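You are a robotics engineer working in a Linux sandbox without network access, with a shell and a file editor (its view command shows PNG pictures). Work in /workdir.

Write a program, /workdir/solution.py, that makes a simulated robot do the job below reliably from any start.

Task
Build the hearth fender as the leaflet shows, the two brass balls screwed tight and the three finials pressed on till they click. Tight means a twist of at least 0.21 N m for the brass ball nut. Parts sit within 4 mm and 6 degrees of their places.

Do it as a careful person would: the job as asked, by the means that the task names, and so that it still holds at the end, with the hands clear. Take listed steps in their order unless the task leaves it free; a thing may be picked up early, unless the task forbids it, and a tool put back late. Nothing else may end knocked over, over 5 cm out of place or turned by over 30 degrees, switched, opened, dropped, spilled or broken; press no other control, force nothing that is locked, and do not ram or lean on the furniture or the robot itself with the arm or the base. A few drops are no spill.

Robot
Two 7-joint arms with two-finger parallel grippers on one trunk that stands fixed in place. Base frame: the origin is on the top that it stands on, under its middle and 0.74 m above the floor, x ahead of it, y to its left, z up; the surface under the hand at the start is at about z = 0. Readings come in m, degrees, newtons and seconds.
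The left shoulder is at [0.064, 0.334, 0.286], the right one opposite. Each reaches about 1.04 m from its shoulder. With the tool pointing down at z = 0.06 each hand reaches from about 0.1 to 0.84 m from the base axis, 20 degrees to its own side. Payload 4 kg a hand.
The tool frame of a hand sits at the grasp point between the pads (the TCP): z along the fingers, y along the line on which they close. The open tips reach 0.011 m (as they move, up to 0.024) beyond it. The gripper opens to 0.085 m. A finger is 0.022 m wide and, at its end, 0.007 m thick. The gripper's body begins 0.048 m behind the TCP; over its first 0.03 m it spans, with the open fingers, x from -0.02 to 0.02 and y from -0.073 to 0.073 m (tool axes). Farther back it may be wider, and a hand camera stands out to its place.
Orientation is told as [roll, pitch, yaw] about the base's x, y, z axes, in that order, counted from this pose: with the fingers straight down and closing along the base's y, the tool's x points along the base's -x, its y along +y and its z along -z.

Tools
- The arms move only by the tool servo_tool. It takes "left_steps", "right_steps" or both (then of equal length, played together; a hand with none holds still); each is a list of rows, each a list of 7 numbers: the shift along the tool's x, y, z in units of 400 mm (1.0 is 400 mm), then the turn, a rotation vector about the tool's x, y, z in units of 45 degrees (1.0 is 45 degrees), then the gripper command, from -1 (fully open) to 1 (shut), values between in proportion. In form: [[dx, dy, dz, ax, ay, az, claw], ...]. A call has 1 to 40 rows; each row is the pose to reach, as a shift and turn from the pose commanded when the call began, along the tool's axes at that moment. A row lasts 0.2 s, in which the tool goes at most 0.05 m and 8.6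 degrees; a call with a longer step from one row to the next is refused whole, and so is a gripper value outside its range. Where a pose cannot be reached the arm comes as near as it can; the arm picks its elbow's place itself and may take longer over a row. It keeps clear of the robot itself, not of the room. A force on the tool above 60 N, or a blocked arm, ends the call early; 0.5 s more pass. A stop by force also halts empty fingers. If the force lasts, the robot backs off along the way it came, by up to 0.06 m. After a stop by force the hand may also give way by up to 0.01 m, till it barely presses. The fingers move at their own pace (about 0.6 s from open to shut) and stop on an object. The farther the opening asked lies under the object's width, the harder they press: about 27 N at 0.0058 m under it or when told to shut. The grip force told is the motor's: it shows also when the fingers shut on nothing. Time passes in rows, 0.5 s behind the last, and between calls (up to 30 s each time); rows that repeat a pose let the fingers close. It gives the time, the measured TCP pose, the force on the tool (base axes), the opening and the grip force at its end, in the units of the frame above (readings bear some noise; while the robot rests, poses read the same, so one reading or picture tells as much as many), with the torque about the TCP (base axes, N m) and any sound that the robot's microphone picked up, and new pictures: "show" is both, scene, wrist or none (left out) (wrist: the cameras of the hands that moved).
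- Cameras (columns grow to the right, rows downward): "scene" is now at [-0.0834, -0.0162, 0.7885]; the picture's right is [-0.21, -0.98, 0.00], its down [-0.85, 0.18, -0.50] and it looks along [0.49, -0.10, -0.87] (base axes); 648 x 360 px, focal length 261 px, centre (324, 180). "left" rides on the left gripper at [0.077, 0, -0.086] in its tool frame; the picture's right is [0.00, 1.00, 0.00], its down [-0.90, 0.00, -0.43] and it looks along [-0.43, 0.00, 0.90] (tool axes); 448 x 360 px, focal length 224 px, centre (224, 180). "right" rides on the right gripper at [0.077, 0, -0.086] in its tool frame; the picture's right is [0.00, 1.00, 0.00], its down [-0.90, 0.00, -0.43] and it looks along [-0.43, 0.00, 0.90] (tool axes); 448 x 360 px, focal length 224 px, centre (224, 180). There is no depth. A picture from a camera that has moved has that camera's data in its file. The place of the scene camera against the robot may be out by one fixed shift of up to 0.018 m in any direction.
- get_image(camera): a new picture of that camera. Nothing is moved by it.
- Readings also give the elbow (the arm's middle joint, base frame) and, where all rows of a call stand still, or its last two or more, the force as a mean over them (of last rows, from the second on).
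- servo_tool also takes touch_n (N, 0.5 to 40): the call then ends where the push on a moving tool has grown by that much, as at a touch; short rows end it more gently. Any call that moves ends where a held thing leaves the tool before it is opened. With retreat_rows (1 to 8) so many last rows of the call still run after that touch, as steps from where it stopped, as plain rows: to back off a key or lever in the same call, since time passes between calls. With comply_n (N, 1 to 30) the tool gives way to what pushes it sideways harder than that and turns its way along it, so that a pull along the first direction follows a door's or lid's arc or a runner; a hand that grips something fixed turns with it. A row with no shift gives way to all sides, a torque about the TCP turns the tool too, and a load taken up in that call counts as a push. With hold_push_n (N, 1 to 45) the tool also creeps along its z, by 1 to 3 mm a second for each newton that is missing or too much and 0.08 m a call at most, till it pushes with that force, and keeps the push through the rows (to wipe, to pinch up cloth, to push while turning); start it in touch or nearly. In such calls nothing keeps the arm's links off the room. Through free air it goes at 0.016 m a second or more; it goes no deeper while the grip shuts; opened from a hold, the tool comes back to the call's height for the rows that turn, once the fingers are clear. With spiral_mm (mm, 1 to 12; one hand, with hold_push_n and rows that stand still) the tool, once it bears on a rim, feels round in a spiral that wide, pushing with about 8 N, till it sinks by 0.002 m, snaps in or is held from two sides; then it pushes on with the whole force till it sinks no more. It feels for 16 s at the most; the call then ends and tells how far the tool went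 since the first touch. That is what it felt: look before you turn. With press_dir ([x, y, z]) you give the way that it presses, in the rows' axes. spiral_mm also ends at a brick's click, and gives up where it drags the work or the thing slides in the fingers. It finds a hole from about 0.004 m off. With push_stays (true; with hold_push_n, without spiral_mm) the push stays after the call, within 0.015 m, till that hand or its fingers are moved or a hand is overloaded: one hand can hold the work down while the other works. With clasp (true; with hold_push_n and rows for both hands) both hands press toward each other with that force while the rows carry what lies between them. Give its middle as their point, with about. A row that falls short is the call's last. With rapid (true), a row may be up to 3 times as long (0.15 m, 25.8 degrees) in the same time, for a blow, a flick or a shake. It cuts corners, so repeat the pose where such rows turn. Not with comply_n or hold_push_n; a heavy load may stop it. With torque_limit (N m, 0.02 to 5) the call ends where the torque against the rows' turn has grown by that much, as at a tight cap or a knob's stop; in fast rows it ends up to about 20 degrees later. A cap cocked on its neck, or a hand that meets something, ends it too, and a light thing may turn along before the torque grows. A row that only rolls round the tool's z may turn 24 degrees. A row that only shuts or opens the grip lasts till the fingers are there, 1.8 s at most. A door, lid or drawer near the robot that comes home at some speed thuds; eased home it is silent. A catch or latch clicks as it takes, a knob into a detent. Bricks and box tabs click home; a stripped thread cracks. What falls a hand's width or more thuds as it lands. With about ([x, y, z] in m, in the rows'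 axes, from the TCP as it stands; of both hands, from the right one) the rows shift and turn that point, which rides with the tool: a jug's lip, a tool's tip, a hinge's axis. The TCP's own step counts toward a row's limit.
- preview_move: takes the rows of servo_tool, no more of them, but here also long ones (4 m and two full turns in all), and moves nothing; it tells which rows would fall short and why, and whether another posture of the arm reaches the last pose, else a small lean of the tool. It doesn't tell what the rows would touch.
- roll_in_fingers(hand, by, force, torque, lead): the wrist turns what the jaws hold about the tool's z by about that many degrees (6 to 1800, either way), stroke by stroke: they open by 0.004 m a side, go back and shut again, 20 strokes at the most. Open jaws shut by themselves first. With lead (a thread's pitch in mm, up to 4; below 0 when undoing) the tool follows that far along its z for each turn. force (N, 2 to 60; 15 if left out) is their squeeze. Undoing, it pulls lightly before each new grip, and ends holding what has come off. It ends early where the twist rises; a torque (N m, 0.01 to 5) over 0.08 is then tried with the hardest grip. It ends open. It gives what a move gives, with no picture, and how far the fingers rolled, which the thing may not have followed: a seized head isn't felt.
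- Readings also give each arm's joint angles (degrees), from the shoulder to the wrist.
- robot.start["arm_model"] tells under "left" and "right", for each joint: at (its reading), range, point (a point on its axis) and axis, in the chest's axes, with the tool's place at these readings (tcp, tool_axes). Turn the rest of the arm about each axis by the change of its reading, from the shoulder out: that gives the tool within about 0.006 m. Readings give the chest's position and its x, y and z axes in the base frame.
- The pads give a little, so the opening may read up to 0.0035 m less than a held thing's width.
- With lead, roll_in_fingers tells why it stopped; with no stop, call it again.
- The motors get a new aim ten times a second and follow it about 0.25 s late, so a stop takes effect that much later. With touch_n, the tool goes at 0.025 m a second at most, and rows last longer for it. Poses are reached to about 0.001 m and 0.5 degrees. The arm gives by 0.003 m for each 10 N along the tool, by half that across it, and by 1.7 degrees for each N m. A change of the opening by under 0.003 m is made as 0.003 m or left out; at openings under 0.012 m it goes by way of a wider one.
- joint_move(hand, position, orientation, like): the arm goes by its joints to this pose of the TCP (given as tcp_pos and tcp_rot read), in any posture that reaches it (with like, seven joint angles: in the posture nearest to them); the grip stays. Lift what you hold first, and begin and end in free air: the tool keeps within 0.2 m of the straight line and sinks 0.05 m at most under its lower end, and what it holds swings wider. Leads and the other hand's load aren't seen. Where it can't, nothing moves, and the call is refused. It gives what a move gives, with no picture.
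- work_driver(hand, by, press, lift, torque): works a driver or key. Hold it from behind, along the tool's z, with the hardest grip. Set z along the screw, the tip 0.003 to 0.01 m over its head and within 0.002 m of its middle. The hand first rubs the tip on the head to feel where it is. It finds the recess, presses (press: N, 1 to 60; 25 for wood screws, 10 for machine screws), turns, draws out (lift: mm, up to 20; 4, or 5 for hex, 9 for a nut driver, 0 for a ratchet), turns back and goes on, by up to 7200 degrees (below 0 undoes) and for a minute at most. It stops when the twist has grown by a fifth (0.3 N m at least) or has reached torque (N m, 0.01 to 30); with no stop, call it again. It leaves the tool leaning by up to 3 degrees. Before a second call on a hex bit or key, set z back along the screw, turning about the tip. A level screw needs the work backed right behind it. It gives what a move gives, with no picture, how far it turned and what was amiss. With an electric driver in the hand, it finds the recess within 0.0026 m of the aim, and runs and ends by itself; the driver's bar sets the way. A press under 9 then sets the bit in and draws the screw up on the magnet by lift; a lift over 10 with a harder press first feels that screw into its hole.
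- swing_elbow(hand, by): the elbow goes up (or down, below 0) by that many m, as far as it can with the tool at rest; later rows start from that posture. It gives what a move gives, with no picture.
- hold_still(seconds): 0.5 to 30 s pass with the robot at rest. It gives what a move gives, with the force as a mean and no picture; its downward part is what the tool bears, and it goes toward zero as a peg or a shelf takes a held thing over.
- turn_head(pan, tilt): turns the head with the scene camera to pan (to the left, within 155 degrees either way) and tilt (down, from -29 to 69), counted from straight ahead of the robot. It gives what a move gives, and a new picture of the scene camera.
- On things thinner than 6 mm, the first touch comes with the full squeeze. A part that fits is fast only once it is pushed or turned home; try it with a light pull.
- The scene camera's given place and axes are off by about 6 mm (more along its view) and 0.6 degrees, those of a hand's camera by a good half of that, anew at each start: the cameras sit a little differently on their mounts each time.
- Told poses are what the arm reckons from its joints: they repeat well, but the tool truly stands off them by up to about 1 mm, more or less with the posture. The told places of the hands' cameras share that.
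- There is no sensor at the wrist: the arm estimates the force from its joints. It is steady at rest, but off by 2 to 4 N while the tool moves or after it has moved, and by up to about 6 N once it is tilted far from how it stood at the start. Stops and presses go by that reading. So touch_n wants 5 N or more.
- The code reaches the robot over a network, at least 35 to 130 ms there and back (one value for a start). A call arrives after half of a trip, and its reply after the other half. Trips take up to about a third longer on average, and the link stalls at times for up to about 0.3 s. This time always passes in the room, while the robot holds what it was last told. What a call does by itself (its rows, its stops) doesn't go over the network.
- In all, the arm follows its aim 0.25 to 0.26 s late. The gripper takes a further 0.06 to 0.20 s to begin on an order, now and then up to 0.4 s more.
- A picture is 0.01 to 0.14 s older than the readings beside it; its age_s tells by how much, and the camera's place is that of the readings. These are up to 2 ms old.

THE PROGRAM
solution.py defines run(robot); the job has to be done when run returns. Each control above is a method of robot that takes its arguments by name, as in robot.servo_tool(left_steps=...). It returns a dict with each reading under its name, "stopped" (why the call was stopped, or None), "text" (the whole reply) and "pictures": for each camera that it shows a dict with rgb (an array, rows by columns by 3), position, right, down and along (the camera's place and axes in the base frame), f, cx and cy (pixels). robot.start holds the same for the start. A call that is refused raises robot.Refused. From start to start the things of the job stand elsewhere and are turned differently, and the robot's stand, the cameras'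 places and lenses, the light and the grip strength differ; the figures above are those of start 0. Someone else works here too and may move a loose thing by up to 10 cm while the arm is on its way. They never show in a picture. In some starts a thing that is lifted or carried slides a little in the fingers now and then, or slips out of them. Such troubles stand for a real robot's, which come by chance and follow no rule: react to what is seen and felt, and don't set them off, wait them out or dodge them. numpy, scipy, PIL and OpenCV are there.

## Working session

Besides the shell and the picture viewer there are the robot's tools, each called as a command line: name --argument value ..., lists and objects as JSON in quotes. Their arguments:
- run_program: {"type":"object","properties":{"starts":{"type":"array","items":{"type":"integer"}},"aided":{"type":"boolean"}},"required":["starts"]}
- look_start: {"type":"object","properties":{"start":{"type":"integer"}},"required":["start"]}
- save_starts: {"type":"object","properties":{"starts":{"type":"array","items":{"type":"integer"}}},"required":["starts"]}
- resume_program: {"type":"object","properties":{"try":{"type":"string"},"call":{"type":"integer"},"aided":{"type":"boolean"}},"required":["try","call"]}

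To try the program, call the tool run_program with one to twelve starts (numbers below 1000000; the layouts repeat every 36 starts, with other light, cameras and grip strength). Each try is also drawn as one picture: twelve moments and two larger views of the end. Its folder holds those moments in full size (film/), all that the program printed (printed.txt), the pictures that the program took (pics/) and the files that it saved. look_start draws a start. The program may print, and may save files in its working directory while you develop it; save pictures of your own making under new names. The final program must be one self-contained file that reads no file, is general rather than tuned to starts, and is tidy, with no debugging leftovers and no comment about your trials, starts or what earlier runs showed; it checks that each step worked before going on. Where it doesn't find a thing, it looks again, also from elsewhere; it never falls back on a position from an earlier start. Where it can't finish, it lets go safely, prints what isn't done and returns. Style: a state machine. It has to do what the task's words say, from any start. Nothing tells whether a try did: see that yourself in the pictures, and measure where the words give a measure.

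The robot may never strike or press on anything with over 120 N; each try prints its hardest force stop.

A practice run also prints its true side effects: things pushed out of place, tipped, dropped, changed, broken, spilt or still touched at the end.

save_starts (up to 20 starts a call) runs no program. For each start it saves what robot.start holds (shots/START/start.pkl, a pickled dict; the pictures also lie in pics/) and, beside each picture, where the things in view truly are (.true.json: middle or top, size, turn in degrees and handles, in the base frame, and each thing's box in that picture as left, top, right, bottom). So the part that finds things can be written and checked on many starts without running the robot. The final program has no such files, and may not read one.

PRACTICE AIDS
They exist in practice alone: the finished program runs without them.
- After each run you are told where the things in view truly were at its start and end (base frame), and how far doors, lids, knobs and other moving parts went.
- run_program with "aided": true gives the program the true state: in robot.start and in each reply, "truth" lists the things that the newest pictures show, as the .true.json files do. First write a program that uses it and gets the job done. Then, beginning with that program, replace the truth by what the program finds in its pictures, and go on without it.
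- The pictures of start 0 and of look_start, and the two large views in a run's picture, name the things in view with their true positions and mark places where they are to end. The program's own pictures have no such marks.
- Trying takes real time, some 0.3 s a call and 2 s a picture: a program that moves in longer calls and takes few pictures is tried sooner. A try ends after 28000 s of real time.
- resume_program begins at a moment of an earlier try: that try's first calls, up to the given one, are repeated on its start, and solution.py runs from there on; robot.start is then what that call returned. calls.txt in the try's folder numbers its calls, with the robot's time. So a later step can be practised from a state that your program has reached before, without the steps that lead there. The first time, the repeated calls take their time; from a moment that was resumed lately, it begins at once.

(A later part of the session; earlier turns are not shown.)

```bash
cd /workdir && cat src/c3_search.py
```

```text
# ----------------------------------------------------------------------------- searching the bench

CELL = 3 * MM
SURE = 0.55         # the score from which a part counts as found
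LEVELS = np.array([4, 12, 22, 34, 43, 56, 76, 100, 128, 160, 190]) * MM


def plan_view(picture, image, corner, size, height, cell=CELL):
    """An image of the picture as it falls on a grid at this height; rows go with y, columns with x."""
    plane = np.column_stack([cell * EX, cell * EY, np.append(corner, height) - picture.eye])
    lens = np.array([[picture.focal, 0, picture.centre[0]], [0, picture.focal, picture.centre[1]], [0, 0, 1]])
    return cv2.warpPerspective(image, lens @ picture.pose[:3, :3].T @ plane, tuple(map(int, size)),
                               flags=cv2.INTER_LINEAR | cv2.WARP_INVERSE_MAP)


def steepness(picture):
    """For each pixel the sine of its ray's dip; zero where the robot is in the way."""
    rows, columns = picture.clear.shape
    uv = np.stack(np.meshgrid(np.arange(columns), np.arange(rows)), -1)
    return np.float32((-unit(picture.rays(uv))[..., 2]).clip(0, None) * picture.clear)


class Bench:
    """The bench top: a rectangle under the robot that is warmer in hue than the floor and the walls."""
    LENGTH, WIDTH, STEP = 2.075, 0.82, 0.008

    def __init__(self, pictures):
        places, slopes = (np.vstack(rows) for rows in zip(*map(self.edges, pictures)))
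        across = max((heading(degrees) for degrees in np.arange(0, 180, 0.4)),
                     key=lambda way: self.borders(places, slopes, way, self.WIDTH)[0])
        self.axes = np.array([np.cross(across, EZ), across])
        sides = self.borders(places, slopes, across, self.WIDTH)[1]
        inside = np.abs(places @ across[:2] - sides.mean()) < self.WIDTH / 2
        ends = self.borders(places[inside], slopes[inside], self.axes[0], self.LENGTH)[1]
        self.low, self.high = np.column_stack([ends, sides])
        frame = aimed(EZ, self.axes[0])
        bounds = np.column_stack([self.low + 0.02, self.high - 0.02]) / MM
        self.top = Thing(Shape("bench", "bench", [box(*bounds, (-20, 0))]), frame)
        wall = Shape("wall with window", None, [box((-1600, 1600), (45, 400), (-700, 1600)),
                                                box((200 - self.LENGTH / 2 / MM, self.LENGTH / 2 / MM - 200),
                                                    (-8, 400), (90, 1600))])
        self.walls = [Thing(wall, frame @ shift(ends.mean(), side) @ turn(EZ, 180 * (side < 0)))
                      for side in sides if abs(side) > 0.2]

    def edges(self, picture):
        """Places at the bench's height where the hue changes, and toward where it gets warmer."""
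        corner, size = np.array([-0.5, -1.8]), (300, 450)
        logs = np.log(cv2.GaussianBlur(np.float32(picture.rgb), (0, 0), 1) + 4)
        warmth, seen = (plan_view(picture, image, corner, size, 0, self.STEP)
                        for image in (logs[..., 0] - logs[..., 2], np.float32(steepness(picture) > 0.38)))
        slopes = np.dstack(np.gradient(cv2.GaussianBlur(warmth, (0, 0), 1))[::-1])
        strength = np.linalg.norm(slopes, axis=-1)
        rows, columns = np.nonzero((grown(seen, -4) > 0.99) & (strength > 0.008))
        return corner + self.STEP * np.column_stack([columns, rows]), (slopes / (strength[..., None] + 0.03))[rows, columns]

    def borders(self, places, slopes, way, span):
        """The best pair of edges across a way, span apart and on both sides of the robot; first its score."""
        count = int(2.2 / self.STEP)
        bins = np.round(places @ way[:2] / self.STEP).astype(int).clip(-count, count) + count
        weights = slopes @ way[:2] * (unit(slopes) @ way[:2]) ** 6
        profile = ndimage.gaussian_filter1d(np.bincount(bins, weights, 2 * count + 1), 1)
        low, high = np.arange(-count, 0)[:, None], np.arange(1, count + 1)
        scores = np.sqrt(profile[low + count].clip(2, None)) + np.sqrt((-profile[high + count]).clip(2, None))
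        scores -= ((high - low) * self.STEP / span - 1) ** 2 / 0.025 ** 2
        row, column = np.unravel_index(scores.argmax(), scores.shape)
        return scores.max(), self.STEP * np.array([low[row, 0], high[column]])

    def contains(self, points, margin=0.0):
        places = points @ self.axes.T
        return ((places > self.low + margin) & (places < self.high - margin)).all(-1)

    def keep_wall_behind(self, leaflet):
        """Till a leaflet shows where the wall is, one is taken to be on each side that is not the robot's."""
        self.walls = [min(self.walls, key=lambda wall: abs(carry(inverse(wall.pose), leaflet.middle)[1]))]


def rested(shape, rotation, rise=0.0):
    """The pose in which a shape, turned so, touches the bench with its middle over the origin."""
    at = rotation @ shift(*-shape.middle)
    return shift(z=rise - carry(at, shape.vertices)[:, 2].min()) @ at


def rests(shape):
    """The poses in which a shape stays on the bench."""
    tilts = {RING: (90, 0), NUT: (0, 70), FINIAL: (89, 0), POST: (0, 87.3), TWISTED: (0, 90), KNUCKLED: (95.2, 0)}
    return [rested(shape, turn(EY, tilt)) for tilt in tilts.get(shape, [0])]


def nearest_rest(thing):
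    """The resting pose that is nearest to a thing's own, and how far its farthest corner is from there."""
    shape, axis, options = thing.shape, thing.pose[:3, 2], []
    for rest in rests(shape):
        tilt = angle(rest[:3, 2], EZ if axis[2] >= 0 or shape not in (RING, BRASS) else -EZ)
        at = (shift(*thing.middle[:2], carry(rest, shape.middle)[2])
              @ turn(np.cross(EZ, axis) + 1e-9 * EX, tilt - angle(axis, EZ)) @ shift(*-thing.middle) @ thing.pose)
        options.append((at, np.linalg.norm(carry(at - thing.pose, shape.vertices), axis=1).max()))
    return min(options, key=lambda option: option[1])


def odd_rests(shape):
    """Poses of a shape that lies on other things, or has fallen."""
    long_ = shape in BARS + RAILS
    lying = turn(EY, 0 if shape in RAILS else 90)
    poses = [rested(shape, turn(EY, tilt) @ lying, rise * MM)
             for tilt in ((0, 14, -14, 30, -30) if long_ else (0, 25, -25)) for rise in (0, 12, 26, 42)]
    return poses + [rested(shape, turn(EX, roll)) for roll in (90, 180) if shape in RAILS]


def scattered(points, count):
    """So many of the points, spread evenly."""
    chosen, gaps = [], np.full(len(points), np.inf)
    for _ in range(min(count, len(points))):
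        chosen.append(gaps.argmax())
        gaps = np.minimum(gaps, np.linalg.norm(points - points[chosen[-1]], axis=1))
    return points[chosen]


def stencil(shape, rest):
    """Points of the search levels that lie in a resting shape, and points close around it."""
    if shape is LEAFLET:
        shape = Shape("foot", None, [box((-210, 210), (0, 193), (0, 8))])
    corners = carry(rest, shape.vertices)
    low, high = corners.min(0), corners.max(0)
    step = max(1.5 * MM, np.sqrt(np.prod((high - low)[:2])) / 50)
    levels = LEVELS[(LEVELS > low[2]) & (LEVELS < high[2])]
    levels = levels if len(levels) else LEVELS[[np.abs(LEVELS - (low[2] + high[2]) / 2).argmin()]]
    grid = np.stack(np.meshgrid(*(np.arange(a - 0.012, b + 0.012, step) for a, b in zip(low[:2], high[:2])), levels), -1)
    grid = grid.reshape(-1, 3)
    depth = shape.distance(carry(inverse(rest), grid))
    return scattered(grid[depth < depth.min().clip(-3 * MM, None) + 1.8 * MM], 150), scattered(grid[np.abs(depth - 6 * MM) < 3 * MM], 150)


class Field:
    """How much each place over a part of the bench has a tone that no known thing accounts for."""

    def __init__(self, tone, pictures, known, bench, low, high):
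        self.corner = np.asarray(low[:2]) - 0.15
        size = ((np.asarray(high[:2]) + 0.15 - self.corner) / CELL).astype(int)
        sums = np.zeros((len(LEVELS), size[1], size[0], 2), np.float32)
        for picture in pictures:
            weight = ramp(steepness(picture), 0.35, 1) ** 2 / np.float32(picture.eye[2]) * picture.over_bench
            weight *= 1 - picture.silhouette([t for t in known if t.shape.tone == tone], 2)
            image = np.dstack([picture.tones[tone] * weight, weight])
            for level, height in enumerate(LEVELS[LEVELS < picture.eye[2] - 0.05]):
                sums[level] += plan_view(picture, image, self.corner, size, height)
        self.values = (sums[..., 0] + 0.08) / (sums[..., 1] + 0.3)
        places = self.corner + CELL * np.stack(np.meshgrid(*map(np.arange, size)), -1)
        self.wanted = ((places > low[:2]) & (places < high[:2])).all(-1)
        self.wanted &= bench.contains(np.dstack([places, 0 * places[..., :1]]))

    def means(self, points, cells, yaws):
        """For each cell and yaw the tone's mean over the points, turned by that yaw and put on that cell."""
        field = self.values
        turned = np.round(points @ spins(EZ, yaws).transpose(0, 2, 1) / CELL).astype(np.int32)
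        levels = np.abs(points[:, 2:] - LEVELS).argmin(1)
        offsets = (levels * field.shape[1] + turned[..., 1]) * field.shape[2] + turned[..., 0]
        return np.stack([field.take(cells[:, None] + row, mode="clip").mean(1) for row in offsets], 1)

    def proposals(self, shape, rest, count):
        """The likeliest poses of a resting shape, each with its score."""
        inside, outside = stencil(shape, rest)
        anchor = inside[np.linalg.norm(inside - inside.mean(0), axis=1).argmin()]
        inside, outside = inside - anchor * (1, 1, 0), outside - anchor * (1, 1, 0)
        radius = np.linalg.norm(inside[:, :2], axis=1).max()
        notch = min(2.5 * CELL / radius, 0.5)
        likely = (self.values[np.abs(LEVELS - anchor[2]).argmin()] > 0.4) & self.wanted
        likely &= ndimage.distance_transform_cdt(likely) * CELL < radius + 0.01
        likely[::2, ::2] = likely[1::2, 1::2] = False
        cells, yaws, width = np.flatnonzero(likely), np.arange(0, 2 * np.pi, notch), likely.shape[1]

        def scores(points, cells, yaws):
            return (self.means(inside[:points], cells, yaws)
                    - self.means(outside[:points], cells, yaws))

        cells = cells[np.argsort(-scores(14, cells, yaws).max(1))[:1500]]
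        table, found = scores(60, cells, yaws), []
        around = (np.arange(-3, 4)[:, None] * width + np.arange(-3, 4)).ravel()
        while len(found) < count and table.size and table.max() > 0.12:
            row, column = np.unravel_index(table.argmax(), table.shape)
            near, fine = cells[row] + around, yaws[column] + np.linspace(-notch, notch, 5)
            close = scores(150, near, fine)
            k, j = np.unravel_index(close.argmax(), close.shape)
            place = self.corner + CELL * np.array([near[k] % width, near[k] // width])
            found.append((close.max(), shift(*place) @ turn(EZ, np.degrees(fine[j])) @ shift(*-anchor[:2]) @ rest))
            gaps = np.hypot(cells % width - cells[row] % width, cells // width - cells[row] // width) * CELL
            table[gaps < max(0.012, 0.35 * radius)] = 0
        return found


def best_views(thing, pictures, count):
    """The pictures that show the most of a thing from nearest."""
    corners = carry(thing.pose, thing.shape.vertices)
    worth = [p.shows(p.project(corners)).mean() ** 2 / np.linalg.norm(thing.middle - p.eye) for p in pictures]
    return [pictures[k] for k in np.argsort(worth)[::-1][:count] if worth[k] > 0.15]


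def overlaps(thing, others):
    """Whether a good part of a thing would lie in another one."""
    core = carry(thing.pose, filling(thing.shape))
    return any(np.mean(o.shape.distance(carry(inverse(o.pose), core)) < MM) > 0.25 for o in others
               if np.linalg.norm(o.middle - thing.middle) < 0.3)


@functools.cache
def filling(shape):
    spheres = shape.spheres[shape.spheres[:, 3] > 0]
    points = (spheres[:, None, :3] + 0.7 * spheres[:, None, 3:] * np.vstack([np.eye(3), -np.eye(3)])).reshape(-1, 3)
    return scattered(points[shape.distance(points) < 0], 40)


def judge(thing, pictures, known):
    """How well the pictures bear a thing out, from 0 to 1."""
    outline, seen = agreement(thing, pictures, known)
    filled, spilt = likeness(thing, pictures, known)
    return outline * min(1, 0.6 + seen / 2) * ramp(filled - 2 * spilt, -0.4, 0.8)


def lookalikes(thing):
    """The thing's pose, and the one turned end for end where that is easily taken for it."""
    axis = thing.pose[:3, 2]
    if thing.shape is RING or abs(axis[2]) > 0.7 and thing.shape is not LEAFLET:
        return [thing.pose]
    pivot = EZ - axis[2] * axis * (thing.shape in BARS and abs(axis[2]) > 0.12)
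    return [thing.pose, shift(*thing.middle) @ turn(pivot, 180) @ shift(*-thing.middle) @ thing.pose]


def gap(thing, others):
    """The free room around a thing."""
    spheres = thing.shape.spheres
    return Obstacles(others).clearance(carry(thing.pose[None], spheres[:, :3]), spheres[:, 3])[0]


def examine(thing, views, known, slop=7 * MM):
    """Fit and score a thing. A part is taken to rest on the bench unless another pose is clearly better."""
    shape, others, ways = thing.shape, [t for t in known if t is not thing], []

    def fitted(start, play):
        fit = Thing(shape, start)
        adjust([fit], views, play, slop, others)
        fit.score = judge(fit, views, others)
        return fit

    for start in lookalikes(thing) if views else ():
        rest, distance = nearest_rest(Thing(shape, start))
        fits = [fitted(rest, ON_BENCH)] if distance < 12 * MM or shape not in PARTS else []
        if shape in PARTS and (not fits or 0.1 < fits[0].score < 0.93 or distance > MM):
            fits.append(fitted(start, ANY_WAY))
            fits[-1].score -= 0.03 if gap(fits[-1], others) < 6 * MM else 0.15
            rest, distance = nearest_rest(fits[-1])
            if distance < 8 * MM:
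                fits.append(fitted(rest, ON_BENCH))
        ways.append(max(fits, key=lambda fit: fit.score))
    ways = [way for way in ways if way.score >= max(w.score for w in ways) - 0.15 * (shape in BARS)]
    best = max(ways, key=lambda way: gain(way, views, others)) if len(ways) > 1 else next(iter(ways), None)
    thing.score, thing.pose = (best.score, best.pose) if best else (0, thing.pose)
    if shape in BARS and thing.score > SURE / 2:
        evidence = kind_evidence(thing, views, others)
        thing.score -= 0.3 * ramp(max(evidence.values()) - evidence[shape], 0, 0.03)
    return thing.score


def discover(shape, count, field, pictures, known, doubt):
    """Up to so many things of this shape that are not yet known, the surest first."""
    tried, found = [], []

    def accept(score):
        for thing in sorted(tried, key=lambda t: -t.score):
            if thing.score > score and len(found) < count and not overlaps(thing, known + found):
                found.append(thing)

    for poses in (rests, odd_rests)[:1 + (shape in PARTS)]:
        if len(found) < count:
            proposals = [(contrast - doubt(Thing(shape, at)), Thing(shape, at))
                         for rest in poses(shape) for contrast, at in field.proposals(shape, rest, 2 * count + 6)]
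            things = (thing for _, thing in sorted(proposals, key=lambda p: -p[0]) if not overlaps(thing, known + found))
            for thing in itertools.islice(things, 3 * count + 8):
                examine(thing, best_views(thing, pictures, 5), known + found)
                thing.score -= doubt(thing)
                tried.append(thing)
                accept(0.88)
                if len(found) == count:
                    break
            accept(0.72)
    accept(SURE if shape in PARTS else SURE / 2)
    return found


@functools.cache
def tumbles(shape):
    """The poses in which a nut or a finial may have come to rest; the first is upright."""
    tilts = range(70, 181, 10) if shape is NUT else (90, 105, 120)
    turns = [turn(EZ, yaw) @ turn(EY, tilt) for tilt in tilts for yaw in range(0, 360, 10)]
    return np.array([rested(shape, rotation) for rotation in (np.eye(4), *turns)])


def blob_misfits(part, poses, picture, others):
    """By how many mm a small part's blob differs in form from its outline in each pose; None if it is not whole."""
    frame = aimed(part.middle - picture.eye, picture.pose[:3, 0], part.middle)
    steps = np.arange(-100, 101) * 0.35 * MM
    plane = np.stack(np.meshgrid(steps, steps, 0), -1)[:, :, 0]
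    uv = picture.project(carry(frame, plane))
    usable = picture.clear * (1 - picture.silhouette([o for o in others if o.shape.tone == part.shape.tone], 2))
    blobs = ndimage.label(ndimage.binary_fill_holes(lookup(picture.tones[part.shape.tone] * usable, uv) > 0.5))[0]
    blob = blobs == blobs[100, 100]
    if (not blobs[100, 100] or lookup(usable, uv[ndimage.binary_dilation(blob, iterations=3)]).min() < 0.5
            or Obstacles(others).hides(picture.eye, carry(frame, plane[blob][::20]), 2 * MM).any()):
        return None
    ways = np.array([heading(degrees) for degrees in range(0, 360, 10)])
    corners = carry(inverse(frame) @ poses, part.shape.vertices)
    corners /= 1 + corners[..., 2:] / np.linalg.norm(part.middle - picture.eye)
    excess = ((corners @ ways.T).max(1) - (plane[blob] @ ways.T).max(0)) / MM
    size_and_place = np.column_stack([np.ones(len(ways)), ways[:, :2]])
    return (excess - excess @ size_and_place @ np.linalg.pinv(size_and_place)).std(1)


def orient(part, views, others):
    """Find how a nut or a finial is tilted, from views of its sides. Tells the score of that pose."""
    shape, lowest = part.shape, carry(part.pose, part.shape.vertices)[:, 2].min()
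    poses = shift(*part.middle[:2], lowest * (lowest > 7 * MM)) @ tumbles(shape)
    misfits = [m for m in (blob_misfits(part, poses, view, others) for view in views) if m is not None]
    if len(misfits) > 1:
        part.pose = poses[(np.mean(misfits, 0) * np.where(np.arange(len(poses)), 1, 0.75)).argmin()]
    elif shape is NUT:
        part.pose = poses[0]
    swing = 0.02 if part.pose[2, 2] > 0.99 else 4 if shape is NUT else 20
    fits = [Thing(shape, start) for start in (lookalikes(part) if shape is FINIAL else [part.pose])]
    for fit in fits:
        adjust([fit], views, freedom(10, 10, 3 if lowest > 7 * MM else 0.1, swing, swing, swing), 7 * MM, others)
        fit.score = judge(fit, views, others)
    best = max(fits, key=lambda fit: fit.score)
    rest, distance = nearest_rest(best)
    part.pose, part.score = rest if distance < 2.5 * MM else best.pose, best.score
    return part.score


def kind_evidence(bar, pictures, others):
    """For each kind of bar, how much better than a twisted one it explains the pictures of this bar."""
    sums = {shape: sum(pixel_sums(Thing(shape, bar.pose), p, others) for p in pictures) for shape in BARS}
    filled, inner, spilt, band = sums[TWISTED] + (0, 10, 0, 10)
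    limit = 0.55 * filled / inner + 0.45 * spilt / band
    return {shape: (s[0] - sums[TWISTED][0] - limit * (s[1] - sums[TWISTED][1])) / inner for shape, s in sums.items()}


def kind_of(thing, pictures, others):
    """The thing's shape, unless it is a bar that is clearly of another kind."""
    evidence = kind_evidence(thing, pictures, others) if thing.shape in BARS else {thing.shape: 0}
    return max(evidence, key=lambda shape: evidence[shape] + 0.02 * (shape is thing.shape))


def side_views(rack, pictures):
    """The best of the pictures in which the bars in the block stand apart."""
    row = Thing(RACK, shift(z=0.09) @ rack.pose)
    pictures = [p for p in pictures if abs(unit(p.eye - row.middle) @ rack.pose[:3, 1]) > 0.25]
    return [p for p in best_views(row, pictures, 4) if p.shows(p.project(row.middle))]


def bars_in_rack(rack, missing, views, known):
    """The missing bars that stand in the holes of the block."""
    bars = [Thing(TWISTED, rack.pose @ shift(x * MM, 0, RACK_FLOOR)) for x in RACK_PLACES]
    evidence, found = {}, []
    for bar in bars:
        others = [t for t in known + bars if t not in (rack, bar)]
        adjust([bar], views, IN_HOLE, 4 * MM, others + [rack], bar.pose)
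        bar.score = np.subtract(*likeness(bar, views, others))
        evidence[bar] = kind_evidence(bar, views, others)
    bars = sorted((bar for bar in bars if bar.score > 0.27), key=lambda bar: -bar.score)
    for shape, least in ((KNUCKLED, 0.04), (POST, 0.0), (TWISTED, 0.0)):
        likely = [bar for bar in bars if bar not in found and evidence[bar][shape] >= least]
        for bar in sorted(likely, key=lambda bar: -evidence[bar][shape])[:missing[shape]]:
            bar.shape = shape
            found.append(bar)
    return found


class Clutter:
    """Points of whatever stands on the bench that no known thing accounts for."""
    HEIGHTS = np.append(np.arange(5, 60, 6), np.arange(68, 170, 14)) * MM

    def __init__(self, pictures=(), known=()):
        corner, size = np.array([-0.2, -1.0]), (470, 640)
        sums = np.zeros((len(self.HEIGHTS), size[1], size[0], 2), np.float32)
        for picture in pictures:
            weight = ramp(steepness(picture), 0.45, 0.6) * picture.over_bench * (1 - picture.silhouette(known, 2))
            bare = np.float32(picture.tones["bench"] > 0.5)
            image = np.dstack([(1 - bare) * weight, grown(bare, -1) * weight])
            for level, height in enumerate(self.HEIGHTS[self.HEIGHTS < picture.eye[2] - 0.04]):
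                sums[level] += plan_view(picture, image, corner, size, height)
        taken = (sums[..., 0] > 1.4) & (sums[..., 1] < 0.4 + 0.12 * sums[..., 0])
        labels, count = ndimage.label(taken)
        standing = np.isin(np.arange(count + 1), labels[0]) & (np.bincount(labels.ravel()) > 12)
        level, row, column = np.nonzero(taken & standing[labels])
        self.keep(np.column_stack([corner + CELL * np.column_stack([column, row]), self.HEIGHTS[level]]))
        self.leave_out(known)

    def keep(self, points):
        self.points, self.tree = points, cKDTree(points)

    def leave_out(self, things):
        stays = np.ones(len(self.points), bool)
        for thing in things:
            near = np.flatnonzero(np.linalg.norm(self.points - thing.middle, axis=1) < 0.3)
            stays[near] &= thing.shape.distance(carry(inverse(thing.pose), self.points[near])) > 4 * MM
        self.keep(self.points[stays])

    def carve(self, pictures):
        """Drop the points through which two of the pictures show the bench."""
        bare = sum(lookup(grown(np.float32(p.tones["bench"] > 0.5) * p.over_bench * p.clear, -1), p.project(self.points))
                   for p in pictures)
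        self.keep(self.points[bare < 1.5])

    def clearance(self, centres, radii, most=0.04):
        """For each stack of spheres the free room around it, up to most."""
        radii = np.broadcast_to(radii, centres.shape[:2])
        low, gaps = centres[..., 2] - radii < self.HEIGHTS[-1] + most, np.full(radii.shape, most)
        gaps[low] = self.tree.query(centres[low], distance_upper_bound=most + radii.max())[0] - radii[low]
        return gaps.min(1).clip(None, most)
```

```bash
cd /workdir && cat src/b1_shapes.py; cat dev/rec.py dev/x_rec.py dev/ed.py dev/build.py
```

```text
# ----------------------------------------------------------------------------- shapes

class Solid:
    """A convex solid along its z axis. A station is (z, half width[, half depth]) in mm."""

    def __init__(self, stations, at=np.eye(4), round_=False):
        rows = np.array([(s[0], s[1], s[-1]) for s in stations], float) * MM
        phases = np.arange(20) * np.pi / 10
        rim = (np.column_stack([np.cos(phases), np.sin(phases)]) if round_
               else np.array([(1, 1), (-1, 1), (-1, -1), (1, -1)]))
        self.faces = [carry(at, np.column_stack([rim * row[1:], np.full(len(rim), row[0])]))
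                      for row in rows]
        self.vertices = np.vstack(self.faces)
        self.frame = at @ shift(z=(rows[0, 0] + rows[-1, 0]) / 2)
        self.half = np.array([rows[:, 1].max(), rows[:, 2].max(), abs(rows[-1, 0] - rows[0, 0]) / 2])
        self.round, self.rows = round_, rows - (rows[[0, -1], 0].mean(), 0, 0)
        last = len(self.vertices) - 4
        self.creases = [] if round_ else [pair for k in range(4) for pair in (
            (k, (k + 1) % 4), (last + k, last + (k + 1) % 4), (last - 4 + k, last + k))]

    def distance(self, points):
        """About how far the points lie outside, below zero inside."""
        x, y, z = carry(inverse(self.frame), points).T
        wide, deep = (np.interp(z, self.rows[:, 0], self.rows[:, k]) for k in (1, 2))
        aside = np.hypot(x, y) - wide if self.round else np.maximum(np.abs(x) - wide, np.abs(y) - deep)
        return np.maximum(aside, np.abs(z) - self.half[2])

    def spheres(self):
        """Rows of (x, y, z, radius) that fill the solid, with its corners."""
        radius = self.half.min()
        spans = [np.linspace(radius - h, h - radius, int(np.ceil((h - radius) / max(radius, 5 * MM))) + 1)
                 for h in self.half]
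        centres = np.array(list(itertools.product(*spans)))
        if self.round:
            centres = centres[np.hypot(centres[:, 0], centres[:, 1]) <= self.half[0] - radius + MM]
        corners = self.vertices[::5] if self.round else self.vertices
        return np.vstack([np.column_stack([carry(self.frame, centres), np.full(len(centres), radius)]),
                          np.column_stack([corners, np.zeros(len(corners))])])


def box(x, y, z):
    """A box between these (low, high) bounds in mm."""
    half = (x[1] - x[0]) / 2, (y[1] - y[0]) / 2
    return Solid([(z[0], *half), (z[1], *half)], shift(np.mean(x) * MM, np.mean(y) * MM))


def lathe(stations, at=np.eye(4)):
    return Solid(stations, at, round_=True)


def strut(start, end, half, depth=None):
    """A rod between two points in mm: round, or a box that is depth deep to each side along x."""
    start, end = np.array(start, float), np.array(end, float)
    way = end - start
    at = aimed(way, EX if abs(unit(way)[0]) < 0.9 else EY, start * MM)
    size = (half,) if depth is None else (depth, half)
    return Solid([(0, *size), (np.linalg.norm(way), *size)], at, round_=depth is None)


class Shape:
    """Solids of one colour, with holes that go through and pits that do not."""

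    def __init__(self, name, tone, solids, holes=(), pits=()):
        self.name, self.tone = name, tone
        self.solids, self.holes, self.pits = list(solids), list(holes), list(pits)
        self.vertices = np.vstack([s.vertices for s in self.solids])
        self.middle = (self.vertices.min(0) + self.vertices.max(0)) / 2
        self.spheres = np.vstack([s.spheres() for s in self.solids])

    def distance(self, points):
        outside = np.min([s.distance(points) for s in self.solids], 0)
        for hole in self.holes:
            outside = np.maximum(outside, -hole.distance(points * (1, 1, 0) + hole.frame[2, 3] * EZ).clip(None, 3 * MM))
        return outside


PLACES = (-120, -60, 0, 60, 120)        # mm along the base, where the bars stand
RACK_PLACES = (-96, -48, 0, 48, 96)
BASE_TOP, SOCKET_FLOOR, RACK_TOP, RACK_FLOOR = 46 * MM, 16 * MM, 40 * MM, 8 * MM
COLLAR, SHOULDER, BAR_LENGTH = 118 * MM, 174 * MM, 197 * MM      # above a bar's foot
RAIL_THICKNESS, RING_RADIUS, BALL_MIDDLE, BUD_BELLY = 8 * MM, 23.3 * MM, 20 * MM, 18 * MM


def squares(places, low, high, half):
    return [box((x - half, x + half), (-half, half), (low, high)) for x in places]


def make_base():
    solids = [box((-145, 145), (-16, 16), (12, 46))]
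    for x in (-90, 90):
        solids.append(box((x - 10, x + 10), (-59, 59), (0, 10)))
        solids += [strut((x - 10, y, 10), (x + 10, y, 10), 10) for y in (-59, 59)]
    return Shape("fender base", "iron", solids, pits=squares(PLACES, 16, 44.2, 6.5))


SHANK = Solid([(0, 5), (1, 6), (173, 6)])
PIN = lathe([(173, 4), (191.5, 4), (197, 2)])
BASE = make_base()
POST = Shape("collared post", "iron", [SHANK, Solid([(106, 11), (118, 11)]),
                                       lathe([(173, 4), (194.5, 4), (196, 2.8)])])
TWISTED = Shape("twisted bar", "iron", [SHANK, lathe([(42, 7.3), (104, 7.3)]), PIN])
KNUCKLED = Shape("knuckled bar", "iron", [
    SHANK, PIN, lathe([(64, 9), (71, 14.7), (79, 14.7), (86, 9)]),
    lathe([(57, 7), (59, 10.3), (62, 10.3)]), lathe([(88, 10.3), (91, 10.3), (93, 7)])])
CHANNEL = Shape("channel rail", "iron",
                [box((-140, 140), (-13, 13), (0, 8)), box((-140, 140), (9, 13), (8, 12)),
                 box((-140, 140), (-13, -9), (8, 12))], holes=squares(PLACES, 0, 8, 7.2))
BRASS = Shape("brass rail", "brass", [box((-140, 140), (-12, 12), (0, 8))],
              holes=[lathe([(0, 4.6), (8, 4.6)], shift(x * MM)) for x in PLACES])
RING = Shape("forged ring", "iron", [lathe([(-6, 23.3), (6, 23.3)])],
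             holes=[lathe([(-6, 19.3), (6, 19.3)])])
NUT = Shape("brass ball nut", "brass", [
    lathe([(0, 8.5), (7, 8.5)]),
    lathe([(6, 8.5), (12, 13.3), (17, 15.3), (23, 15.3), (29, 12.5), (33, 8), (35, 3)])])
FINIAL = Shape("bud finial", "iron", [
    lathe([(0, 9), (7, 9)]), lathe([(6, 8.8), (12, 11.4), (17, 12), (24, 10.6)]),
    lathe([(24, 10.6), (32, 7.3), (42, 1.8)])])
RACK = Shape("bar block", "wood", [box((-120, 120), (-40, 40), (0, 40))])
RING_BLOCK = Shape("ring block", "wood", [box((-112, 112), (-25, 25), (0, 16))])
LEAFLET = Shape("leaflet", "iron", [strut((0, 1, 1), (0, 152, 264), 1, 210), box((-210, 210), (0, 193), (0, 1))])
BARS, RAILS, ROUND = (POST, TWISTED, KNUCKLED), (CHANNEL, BRASS), (RING, NUT, FINIAL)
FIXTURES = {BASE: 1, LEAFLET: 2, RACK: 1, RING_BLOCK: 1}
PARTS = {CHANNEL: 1, BRASS: 1, KNUCKLED: 1, POST: 2, TWISTED: 2, NUT: 2, RING: 4, FINIAL: 3}

FULL_GAP = 0.0853
MAST = Shape("mast", None, [lathe([(0, 48), (50, 48)]), box((-90, 60), (-30, 30), (50, 115)),
                            strut((-15, 0, 110), (-160, 0, 700), 19)])
HEAD = Shape("head", None, [box((-250, -50), (-100, 100), (700, 860))])


def tip_reach(gap):
    """How far the finger tips reach beyond the TCP."""
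    return (np.sqrt(57.15 ** 2 - (gap / MM / 2 - 5.9) ** 2) - 32.95) * MM


@functools.cache
def hand_shape(gap_mm):
    """The gripper with its camera and the wrist, in the tool frame."""
    half, tip = gap_mm / 2, tip_reach(gap_mm * MM) / MM
    solids = [box((-20, 20), (-18, 18), (-62, -48)), box((-20, 20), (-41, 41), (-100, -62)),
              lathe([(-275, 40), (-100, 39)]), box((-56, -30), (-20, 20), (-122, -82)),
              box((60, 101), (-22, 22), (-115, -82)), box((35, 92), (-48, 48), (-182, -128))]
    for side in (1, -1):
        knuckle = (0, side * (half + 26), tip - 46)
        crank = (0, side * 62, -88 + 0.28 * (85 - gap_mm))
        solids += [box((-11, 11), sorted((side * half, side * (half + 7))), (tip - 38, tip)),
                   box((-8, 8), sorted((side * (half + 7), side * (half + 12))), (tip - 38, tip - 8)),
                   strut((0, side * (half + 3), tip - 44), (0, side * (half + 31), tip - 46), 7, 13.5),
                   strut((0, side * 12.7, -77), (0, side * (half + 7), tip - 42), 6, 19.5),
                   strut(knuckle, crank, 7, 13.5)]
    return Shape("hand", None, solids)


class Thing:
    """A shape at a pose."""

    def __init__(self, shape, at):
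        self.shape, self.pose, self.score = shape, at, 1.0

    @property
    def middle(self):
        return carry(self.pose, self.shape.middle)

    @property
    def top(self):
        return carry(self.pose, self.shape.vertices)[:, 2].max()


class Obstacles:
    """The solids of some things as boxes and cylinders, for distances and lines of sight."""

    def __init__(self, things):
        placed = [(t.pose @ s.frame, s) for t in things for s in t.shape.solids]
        frames = np.array([f for f, _ in placed]).reshape(-1, 4, 4)
        self.rotation, self.centre = frames[:, :3, :3], frames[:, :3, 3]
        self.half = np.array([s.half for _, s in placed]).reshape(-1, 3)
        self.round = np.array([s.round for _, s in placed], bool)

    def distance(self, points, which):
        """Signed distance of each stack of points from the solid with the same index in which."""
        local = np.abs((points - self.centre[which, None]) @ self.rotation[which])
        round_ = self.round[which]
        local[round_, :, 0] = np.hypot(local[round_, :, 0], local[round_, :, 1])
        excess = local - self.half[which, None]
        excess[round_, :, 1] = -1
        return np.sqrt((np.maximum(excess, 0) ** 2).sum(-1)) + np.minimum(excess.max(-1), 0)

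    def clearance(self, centres, radii, most=0.04):
        """For each stack of spheres the free room around it, up to most."""
        free = np.full(len(centres), most)
        if not len(self.half):
            return free
        low, high = centres.min(1), centres.max(1)
        span = np.einsum("kij,kj->ki", np.abs(self.rotation), self.half) + most + radii.max()
        near = ((self.centre + span > low[:, None]) & (self.centre - span < high[:, None])).all(-1)
        stack, which = np.nonzero(near)
        for k in range(0, len(stack), 400):
            part = slice(k, k + 400)
            np.minimum.at(free, stack[part], (self.distance(centres[stack[part]], which[part]) - radii).min(1))
        return free

    def hides(self, eye, points, grow=0.0):
        """For each solid, which points lie behind it, seen from the eye."""
        hidden = np.zeros((len(self.half), len(points)), bool)
        if not hidden.size:
            return hidden
        view, to_solids = unit(unit(points - eye).mean(0)), self.centre - eye
        size = np.linalg.norm(self.half + grow, axis=1) / np.linalg.norm(to_solids, axis=1)
        near = (size > 1) | (angle(to_solids, view) - np.degrees(np.arcsin(size.clip(0, 1)))
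                             < angle(points - eye, view).max())
        half = (self.half * np.where(self.round[:, None], (0.87, 0.87, 1), 1) + grow)[near, None]
        origin = -to_solids[near, None] @ self.rotation[near]
        rays = (points - eye) @ self.rotation[near] + 1e-12
        first, second = (-half - origin) / rays, (half - origin) / rays
        enter, leave = np.minimum(first, second).max(-1), np.maximum(first, second).min(-1)
        short = 1 - (grow + 1.5 * MM) / np.linalg.norm(points - eye, axis=1)
        hidden[near] = (enter < leave) & (enter > 0) & (enter < short)
        return hidden
"""Development wrapper: records every call, logs states and fits, saves overlays."""
import pickle,time,os,sys,traceback,gzip,json
import numpy as np, cv2
def wrap(G,robot,**opt):
    log=open('log.txt','w'); rec=open('rec.pkl','wb'); n=[0]; t0=time.time()
    def L(*a): print(*a,file=log,flush=True)
    def r3(v,k=4): return np.round(np.asarray(v,float),k).tolist()
    if opt.get('before'):
        for k,c,a,r in opt['before']: pickle.dump((c,a,r) if k else r,rec); n[0]=k
    else: pickle.dump(robot.start,rec)
    G['LOG']=L
    Link=G['Link']; ask=Link.ask; state={}
    def ask2(self,control,**k):
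        n[0]+=1
        try: r=ask(self,control,**k)
        except self.refused as e:
            L('  #%d'%n[0],control,'REFUSED',str(e)[:200]); pickle.dump((control,k,str(e)),rec); raise
        pickle.dump((control,k,dict(r)),rec); rec.flush()
        if r.get('truth'): state['truth']=r['truth']
        side=k.get('hand') or k.get('camera') or ('left' if 'left_steps' in k else 'right')
        ex=' / '.join(l for l in r['text'].split('\n') if not l.startswith(('left','right','time','chest','head','picture')))
        ex=ex.replace('the force on the tool changed by as much as was asked','TOUCH').replace("; the commanded pose now lies on the row's line, as far along as the tool got",'')[:200]
        if control=='get_image': L('  #%d pic'%n[0],side)
        elif side+'_tcp_pos' in r and control!='turn_head':
            L('  #%d'%n[0],control[:5],side[0],'t%.0f'%r['time'],r[side+'_tcp_pos'],r[side+'_tcp_rot'],'F',r[side+'_contact_force'],'g',r[side+'_finger_gap'],{a:b for a,b in k.items() if a in('touch_n','hold_push_n','spiral_mm')} or '',ex)
        elif 'fall short' in r['text']: L('  #%d'%n[0],control,ex)
        return r
    Link.ask=ask2
    Pic=G['Picture']; init=Pic.__init__
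    def init2(self,*a,**k): init(self,*a,**k); self.n=n[0]
    Pic.__init__=init2
    os.makedirs('ov',exist_ok=True); cv2.setNumThreads(1); G['print']=lambda *a:L('PRINT',*a)
    import tempfile,functools
    def spill(a):
        m=np.memmap(tempfile.TemporaryFile(dir='/tmp'),a.dtype,'w+',shape=a.shape); m[:]=a; return np.asarray(m)
    def spill_all(d):
        m=spill(np.stack(list(d.values()))); return dict(zip(d,m))
    for nm,how in(('colour',spill),('tones',spill_all)):
        prop=functools.cached_property(lambda self,f=getattr(Pic,nm).func,how=how:how(f(self))); prop.__set_name__(Pic,nm); setattr(Pic,nm,prop)
    def overlay(tag,p,things,others):
        im=cv2.resize(np.uint8(255*(p.rgb/255)**0.7),None,fx=2,fy=2,interpolation=cv2.INTER_CUBIC)
        for t in things:
            o=G['Outline'](t,p,G['Obstacles']([x for x in (*things,*others) if x is not t]))
            for (u,v),k in zip((p.project(G['carry'](t.pose,o.points))+0.5)*2-0.5,o.outer):
                cv2.circle(im,(int(u*4),int(v*4)),2,(255,0,0) if k else (0,255,0),-1,shift=2)
        cv2.imwrite('ov/%04d_%s.jpg'%(p.n,tag),im[:,:,::-1])
    def terr(t):
        c=[np.array(x['centre']) for x in state.get('truth',[]) if t.shape.name in x['name']]
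        return '' if not c else 'err '+str(r3(min((t.middle-x for x in c),key=np.linalg.norm)*1000,1))
    def desc(t): return '%s %s z%s %.2f'%(t.shape.name,r3(t.middle,3),r3(t.pose[:3,2],2),t.score)
    def delta(a,b): d=G['inverse'](a)@b; return '%s %s'%(r3(d[:3,3]*1000,1),r3(np.degrees(G['rotvec'](d[:3,:3])),1))
    Job,Sight,Scene=G['Job'],G['Sight'],G['Scene']
    def snapshot(job,name):
        s=job.scene
        if s and s.things:
            pickle.dump(dict(n=n[0],name=name,things=[(t.shape.name,t.pose,t.score) for t in s.things],slots=[s.things.index(x.part) if x.part else None for x in s.slots],
                clutter=np.float32(s.clutter.points),bench=(s.bench.axes,s.bench.low,s.bench.high,len(s.bench.walls)),cams={a.side:(a.camera.error,a.camera.bench_colour()) for a in job.arms},out=[a.side for a in job.sight.out]),gzip.open('snap_%04d.pkl'%n[0],'wb',1))
    for name in 'begin survey choose study approach grip lift bring put_aside align insert thread withdraw screw unscrew click set_down release verify recover look_again'.split():
        def make(name,f):
            def g(self):
                L('==',name,'cpu %.0f real %.0f'%(time.process_time(),time.time()-t0))
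                state['job']=self
                if time.time()-t0>opt.get('limit',2400) or state.get('setbacks',0)>opt.get('setbacks',8): raise TimeoutError('dev limit')
                if name=='choose':
                    snapshot(self,name)
                    if opt.get('stop') and opt['stop'](self): return None
                if name=='approach': planned=self.move.part.pose
                looked=bool(self.suspects)
                try: r=f(self)
                except G['Setback'] as e: L('!! SETBACK',e); state['setbacks']=state.get('setbacks',0)+1; raise
                finally:
                    if name=='approach' and 'pic' in state:
                        t=self.move.part; p=state.pop('pic'); overlay('pre',p,[t],self.scene.things)
                        L('  pre',desc(t),'support',r3(G['support']([t],p,self.scene.things),2),'like',r3(G['likeness'](t,[p],self.scene.things),2),'moved',delta(planned,t.pose),terr(t),r3(list(G['kind_evidence'](t,[p],self.scene.without(t,*self.scene.of(G['RACK']))).values()),2) if t.shape in G['BARS'] else '')
                if (name=='survey' or name=='look_again' and looked) and self.scene:
                    for t in self.scene.without(*self.scene.mounted): L('   ',desc(t))
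                    L('    clutter',len(self.scene.clutter.points),'cams',[delta(np.eye(4),a.camera.error) for a in self.arms])
                if name=='choose' and r==self.approach:
                    m=self.move; L('  move',desc(m.part),m.arm.side,'to',('slot %d'%self.scene.slots.index(m.slot)) if m.slot else r3(m.goal[:3,3],3),'cost %.1f'%m.cost,'grip',r3(m.grip[:3,3],3),'lean %.0f'%G['angle'](m.pick.poses[1][:3,2],[0,0,-1]),'open',m.pick.opening)
                    state.pop('pic',None)
                if name=='bring' and self.put: L('  put lean %.0f cost %.1f'%(G['angle'](self.put.poses[1][:3,2],[0,0,-1]),self.put.cost))
                if name in('insert','click','screw') and self.move.arm.load: L('  height %.1f'%(self.height()*1000))
                return r
            return g
        if hasattr(Job,name): setattr(Job,name,make(name,getattr(Job,name)))
    def patch(cls,name):
        def deco(g):
            f=getattr(cls,name); setattr(cls,name,lambda self,*a,**k:g(f,self,*a,**k))
        return deco
    @patch(Sight,'picture')
    def _(f,self,*a,**k): state['pic']=p=f(self,*a,**k); return p
    def true_off(arm):
        h=arm.held; c=[x for x in state.get('truth',[]) if h.shape.name in x['name']]
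        if not c: return None,None
        x=min(c,key=lambda x:np.linalg.norm(h.middle-x['centre']))
        if np.linalg.norm(h.middle-x['centre'])>0.06: return None,None
        return arm.tool[:3,:3].T@(x['centre']-h.middle),x
    def note(arm,tag):
        e,x=true_off(arm)
        if e is not None: L('  TRUE',tag,arm.load.shape.name,'in tool',r3(e*1000,1),'tilt',x['tilt'],'believed %.0f'%G['angle'](arm.held.pose[:3,2],[0,0,1]),'gap',arm.gap)
        return e
    def keep(kind,arm,p,**more):
        s=state['job'].scene
        pickle.dump(dict(kind=kind,n=p.n,side=arm.side,tool=arm.tool,gap=arm.gap,load=arm.load and (arm.load.shape.name,arm.load.pose),truth=state.get('truth'),
            things=[(t.shape.name,t.pose) for t in s.things],slots=[s.things.index(x.part) if x.part else None for x in s.slots],q=[a.q for a in state['job'].arms],
            error=arm.camera.error,colour=arm.camera.bench_colour(),**more),cases); cases.flush()
    cases=open('cases.pkl','wb')
    @patch(Sight,'fit_load')
    def _(f,self,arm,p):
        keep('load',arm,p); e=note(arm,'side')
        if opt.get('true_load') and e is not None and np.hypot(e[0],e[2])>0.004:
            L('  AID: load corrected'); sh=arm.load.shape; mid=G['carry'](arm.load.pose,sh.middle); ax=arm.load.pose[:3,2]
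            across=np.cross([0,1,0],ax); lever=mid@ax
            if sh in G['BARS'] and abs(lever)>0.02: arm.load.pose=G['shift'](*ax*(e@ax))@G['turn']([0,1,0],np.degrees(e@across/lever))@arm.load.pose
            else: arm.load.pose=G['shift'](e[0],0,e[2])@arm.load.pose
        a=arm.load.pose; s=f(self,arm,p); h=arm.held; overlay('load',p,[h],self.scene.things)
        L('  load','mid',r3((G['carry'](arm.load.pose,h.shape.middle)-G['carry'](a,h.shape.middle))*1000,1),'rot',r3(np.degrees(G['rotvec'](arm.load.pose[:3,:3]@a[:3,:3].T)),1),terr(h)); return s
    if opt.get('true_load'):
        for nm in('lift','release','screw','click'):
            def make2(nm,f):
                def g(self):
                    arm=self.move.arm; keep('before '+nm,arm,self.sight.picture(arm)); note(arm,'before '+nm); r=f(self)
                    if nm=='lift': keep('lifted',arm,self.sight.picture(arm)); note(arm,'lifted')
                    return r
                return g
            setattr(Job,nm,make2(nm,getattr(Job,nm)))
    @patch(Sight,'watch_fender')
    def _(f,self,arm,p,guides):
        keep('fender',arm,p); note(arm,'over'); a=self.scene.base.pose; s=f(self,arm,p,guides); others=self.scene.without(*guides)+[arm.held]; overlay('fender',p,guides+[arm.held],others)
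        L('  fender',s,r3(G['support'](guides,p,others),2),delta(a,self.scene.base.pose),terr(self.scene.base)); return s
    @patch(Scene,'sits')
    def _(f,self,slot,pics):
        s=f(self,slot,pics); overlay('sits',pics[-1],[slot.part],self.things); keep('sits',state['job'].arms[0],pics[0],pics=[p.n for p in pics],slot=self.slots.index(slot),errors=[a.camera.error for a in state['job'].arms],colours=[a.camera.bench_colour() for a in state['job'].arms])
        L('  sits',self.slots.index(slot),s,r3(G['likeness'](slot.part,pics,self.things),2),terr(slot.part)); return s
    try: opt.get('make',Job)(robot).run()
    except TimeoutError: L('DEV LIMIT'); print('dev limit')
    except Exception:
        L(traceback.format_exc()); print(traceback.format_exc()[-400:])
    import resource
    s=state['job'].scene; print('placed',sum(x.part is not None for x in s.slots) if s else 0,'setbacks',state.get('setbacks',0),end=' ')
    print('cpu %.0f real %.0f calls %d mem %d'%(time.process_time(),time.time()-t0,n[0],resource.getrusage(0).ru_maxrss/1024))
def run(robot):
    import sys; sys.path.insert(0,'/workdir/dev')
    import rec
    rec.wrap(globals(),robot,limit=5400,setbacks=14)
def sub(f,a,b):
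    f='/workdir/src/'+f+'.py' if '/' not in f else f
    s=open(f).read(); assert s.count(a)==1,(f,a[:60],s.count(a)); open(f,'w').write(s.replace(a,b))
def between(f,a,b,new):
    f='/workdir/src/'+f+'.py' if '/' not in f else f
    s=open(f).read(); i=s.index(a); j=s.index(b,i+1) if b else len(s); open(f,'w').write(s[:i]+new+s[j:])
import glob,sys
parts=[open(f).read().rstrip()+'\n' for f in sorted(glob.glob('/workdir/src/*.py'))]
text='\n\n'.join(parts)
open('/workdir/dev/core.py','w').write(text)
for extra in sys.argv[1:]: text+='\n\n'+open(extra).read()
open('/workdir/solution.py','w').write(text)
```

```bash
cd /workdir && cat dev/x_t1.py dev/res.py dev/snap.py; sed -n 1,228p src/c2_fitting.py | grep -n "^def \|^class \|    def " ; grep -n -A14 "^def pixel_sums\|^def likeness\|^def support" src/c2_fitting.py
```

```text
def run(robot):
    import sys; sys.path.insert(0,'/workdir/dev')
    import res,core
    def hook(job):
        def insert():
            arm,move=job.move.arm,job.move; L=core.LOG
            for k,peck in enumerate([(0,0,0),(2.2,0,0),(-2.2,0,0),(0,2.2,0),(0,-2.2,0),(0,0,1),(1.5,1.5,-0.7),(0,0,-1),(-1.5,-1.5,0)]):
                arm.glide(job.over(move.entry+3*MM,peck),0.004,rest=1)
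                arm.glide(job.over(-9*MM,peck),0.003,touch_n=8)
                hs=['%.1f'%(job.height()*1000)]; centre=job.over(0,peck)[:3,3]
                radii=[2,3,4,5,6,7,8]
                while radii and job.height()>3*MM:
                    h=job.height(); arm.circle(8,centre,radii[0]*MM); hs.append('r%g:%.1f'%(radii[0],job.height()*1000))
                    if job.height()>h-4*MM: radii.pop(0)
                    else:
                        radii=[2,3,4,5,6,7,8]
                        arm.glide(job.over(job.height()))
                        arm.glide(job.over(-9*MM),0.003,touch_n=8); hs.append('d:%.1f'%(job.height()*1000))
                L('TRIAL',peck,*hs); print('TRIAL',peck,*hs)
                arm.glide(job.over(job.height()),rest=1)
                while job.height()<move.entry and move.is_held:
                    arm.glide(job.over(job.height()+0.02),0.002,comply_n=3)
                arm.glide(job.over(move.entry+10*MM),0.004,rest=1)
                if not move.is_held: print('slipped'); break
                job.look_at_load()
            return None
        job.insert=insert; job.finish=lambda:None
    res.resume(robot,'016_start68',274,hook)
"""Resume a recorded run at one of its snapshots, with the present code."""
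import sys; sys.path[:0]=['/workdir/dev']
import core,rec,recs,itertools,shutil
from recs import *
def resume(robot,run,call,hook=None,**opt):
    R=Run(run,upto=12); snaps=[int(s[-8:-4]) for s in R.snaps]; s=R.snap(snaps.index(call)); bench=R.bench
    shutil.copy(R.snaps[0],'.')
    before=list(itertools.takewhile(lambda c:c[0]<=call,calls(run)))
    last=[r for _,_,_,r in before if not isinstance(r,str) and 'left_tcp_pos' in r][-1]
    class Robot:
        start={**before[0][3],**last}
        def __getattr__(s,k): return getattr(robot,k)
    def make(_):
        job=core.Job(Robot()); scene=job.sight.scene=Scene(bench)
        scene.things=[Thing(SH[a],p) for a,p,_ in s['things']]
        for t,x in zip(scene.things,s['things']): t.score=x[2]
        for slot,i in zip(scene.slots,s['slots']): slot.part=None if i is None else scene.things[i]
        scene.clutter.keep(np.float64(s['clutter'])); job.sight.calibrated=True; job.sight.sweeps=1
        job.sight.out={a for a in job.arms if a.side in s['out']}
        for a in job.arms:
            e,c=s['cams'][a.side]; a.camera.error=e; a.camera.bench_colour=lambda c=c:c; a.opening=a.gap
        if scene.of(LEAFLET): scene.bench.keep_wall_behind(scene.of(LEAFLET)[0])
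        job.begin=lambda:job.choose
        if hook: hook(job)
        return job
    rec.wrap(vars(core),robot,make=make,before=before,**opt)
"""A Job on the fake robot, restored from a snapshot."""
import os; os.environ['OPENBLAS_NUM_THREADS']='1'
import sys; sys.path[:0]=['/workdir/dev']
from recs import *
from fake import Fake
def job_at(run,k):
    R=Run(run,upto=12); s=R.snap(k); n=int(R.dir.split('start')[-1])
    job=Job(Fake(n)); scene=job.sight.scene=Scene(R.bench)
    scene.things=[Thing(SH[a],p) for a,p,_ in s['things']]
    for slot,i in zip(scene.slots,s['slots']): slot.part=None if i is None else scene.things[i]
    scene.clutter.keep(np.float64(s['clutter'])); job.sight.calibrated=True
    if scene.of(LEAFLET): scene.bench.keep_wall_behind(scene.of(LEAFLET)[0])
    return job
3:def freedom(x, y, z, roll, pitch, yaw):
13:def within(polygon, uv):
21:class Outline:
24:    def __init__(self, thing, picture, screens, most=350):
29:        def add(points, pairs, sign, index, hull):
57:    def sample(self, ends, inward, owner, on_hull, openings, screens, most):
88:    def profiles(self, offsets):
101:    def match(self, window):
114:    def slopes(self, frame):
124:def nudge(step):
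128:def unspun(at, like):
133:def adjust(things, pictures, play, slop, others=(), frame=None, cameras=()):
171:def agreement(thing, pictures, others=()):
195:def support(things, picture, others=()):
203:def telling(thing, picture, others):
210:def gain(thing, pictures, others):
216:def pixel_sums(thing, picture, others):
224:def likeness(thing, pictures, others=()):
195:def support(things, picture, others=()):
196-    """How well edges in a picture lie under the things' edges, from 0 to 1."""
197-    outlines = [Outline(t, picture, Obstacles([o for o in (*things, *others) if o is not t])) for t in things]
198-    matches = [outline.match(1.1) for outline in outlines if len(outline.points)]
199-    worth = np.concatenate([np.zeros(0)] + [ramp(weight, 0, 0.08) / (1 + miss ** 2) for miss, weight in matches])
200-    return worth.sum() / (len(worth) + 10)
201-
202-
203-def telling(thing, picture, others):
204-    """The pixels whose tone tells whether the thing is there."""
205-    alike = picture.silhouette([o for o in others if o.shape.tone == thing.shape.tone], 2)
206-    before = picture.silhouette([o for o in others if o.top > thing.top], 1)
207-    return picture.clear * (1 - alike) * (1 - before) * (picture.over_bench if thing.shape.tone == "iron" else 1)
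208-
209-
--
216:def pixel_sums(thing, picture, others):
217-    """Sums of the thing's tone and of pixels, within its silhouette and in a band around it."""
218-    tone, usable, body = picture.tones[thing.shape.tone], telling(thing, picture, others), picture.silhouette([thing])
219-    width = int(9 * MM * picture.focal / np.linalg.norm(thing.middle - picture.eye))
220-    inner, band = grown(body, -1) * usable, (grown(body, 2 + width) - grown(body, 1)) * usable
221-    return np.array([np.vdot(tone, inner), inner.sum(), np.vdot(tone, band), band.sum()])
222-
223-
224:def likeness(thing, pictures, others=()):
225-    """How far the thing's tone fills its silhouette and keeps out of its surroundings."""
226-    others = [o for o in others if o is not thing]
227-    filled, inner, spilt, band = sum(pixel_sums(thing, p, others) for p in pictures) + np.array([0, 10, 0, 10])
228-    return filled / inner, spilt / band
```

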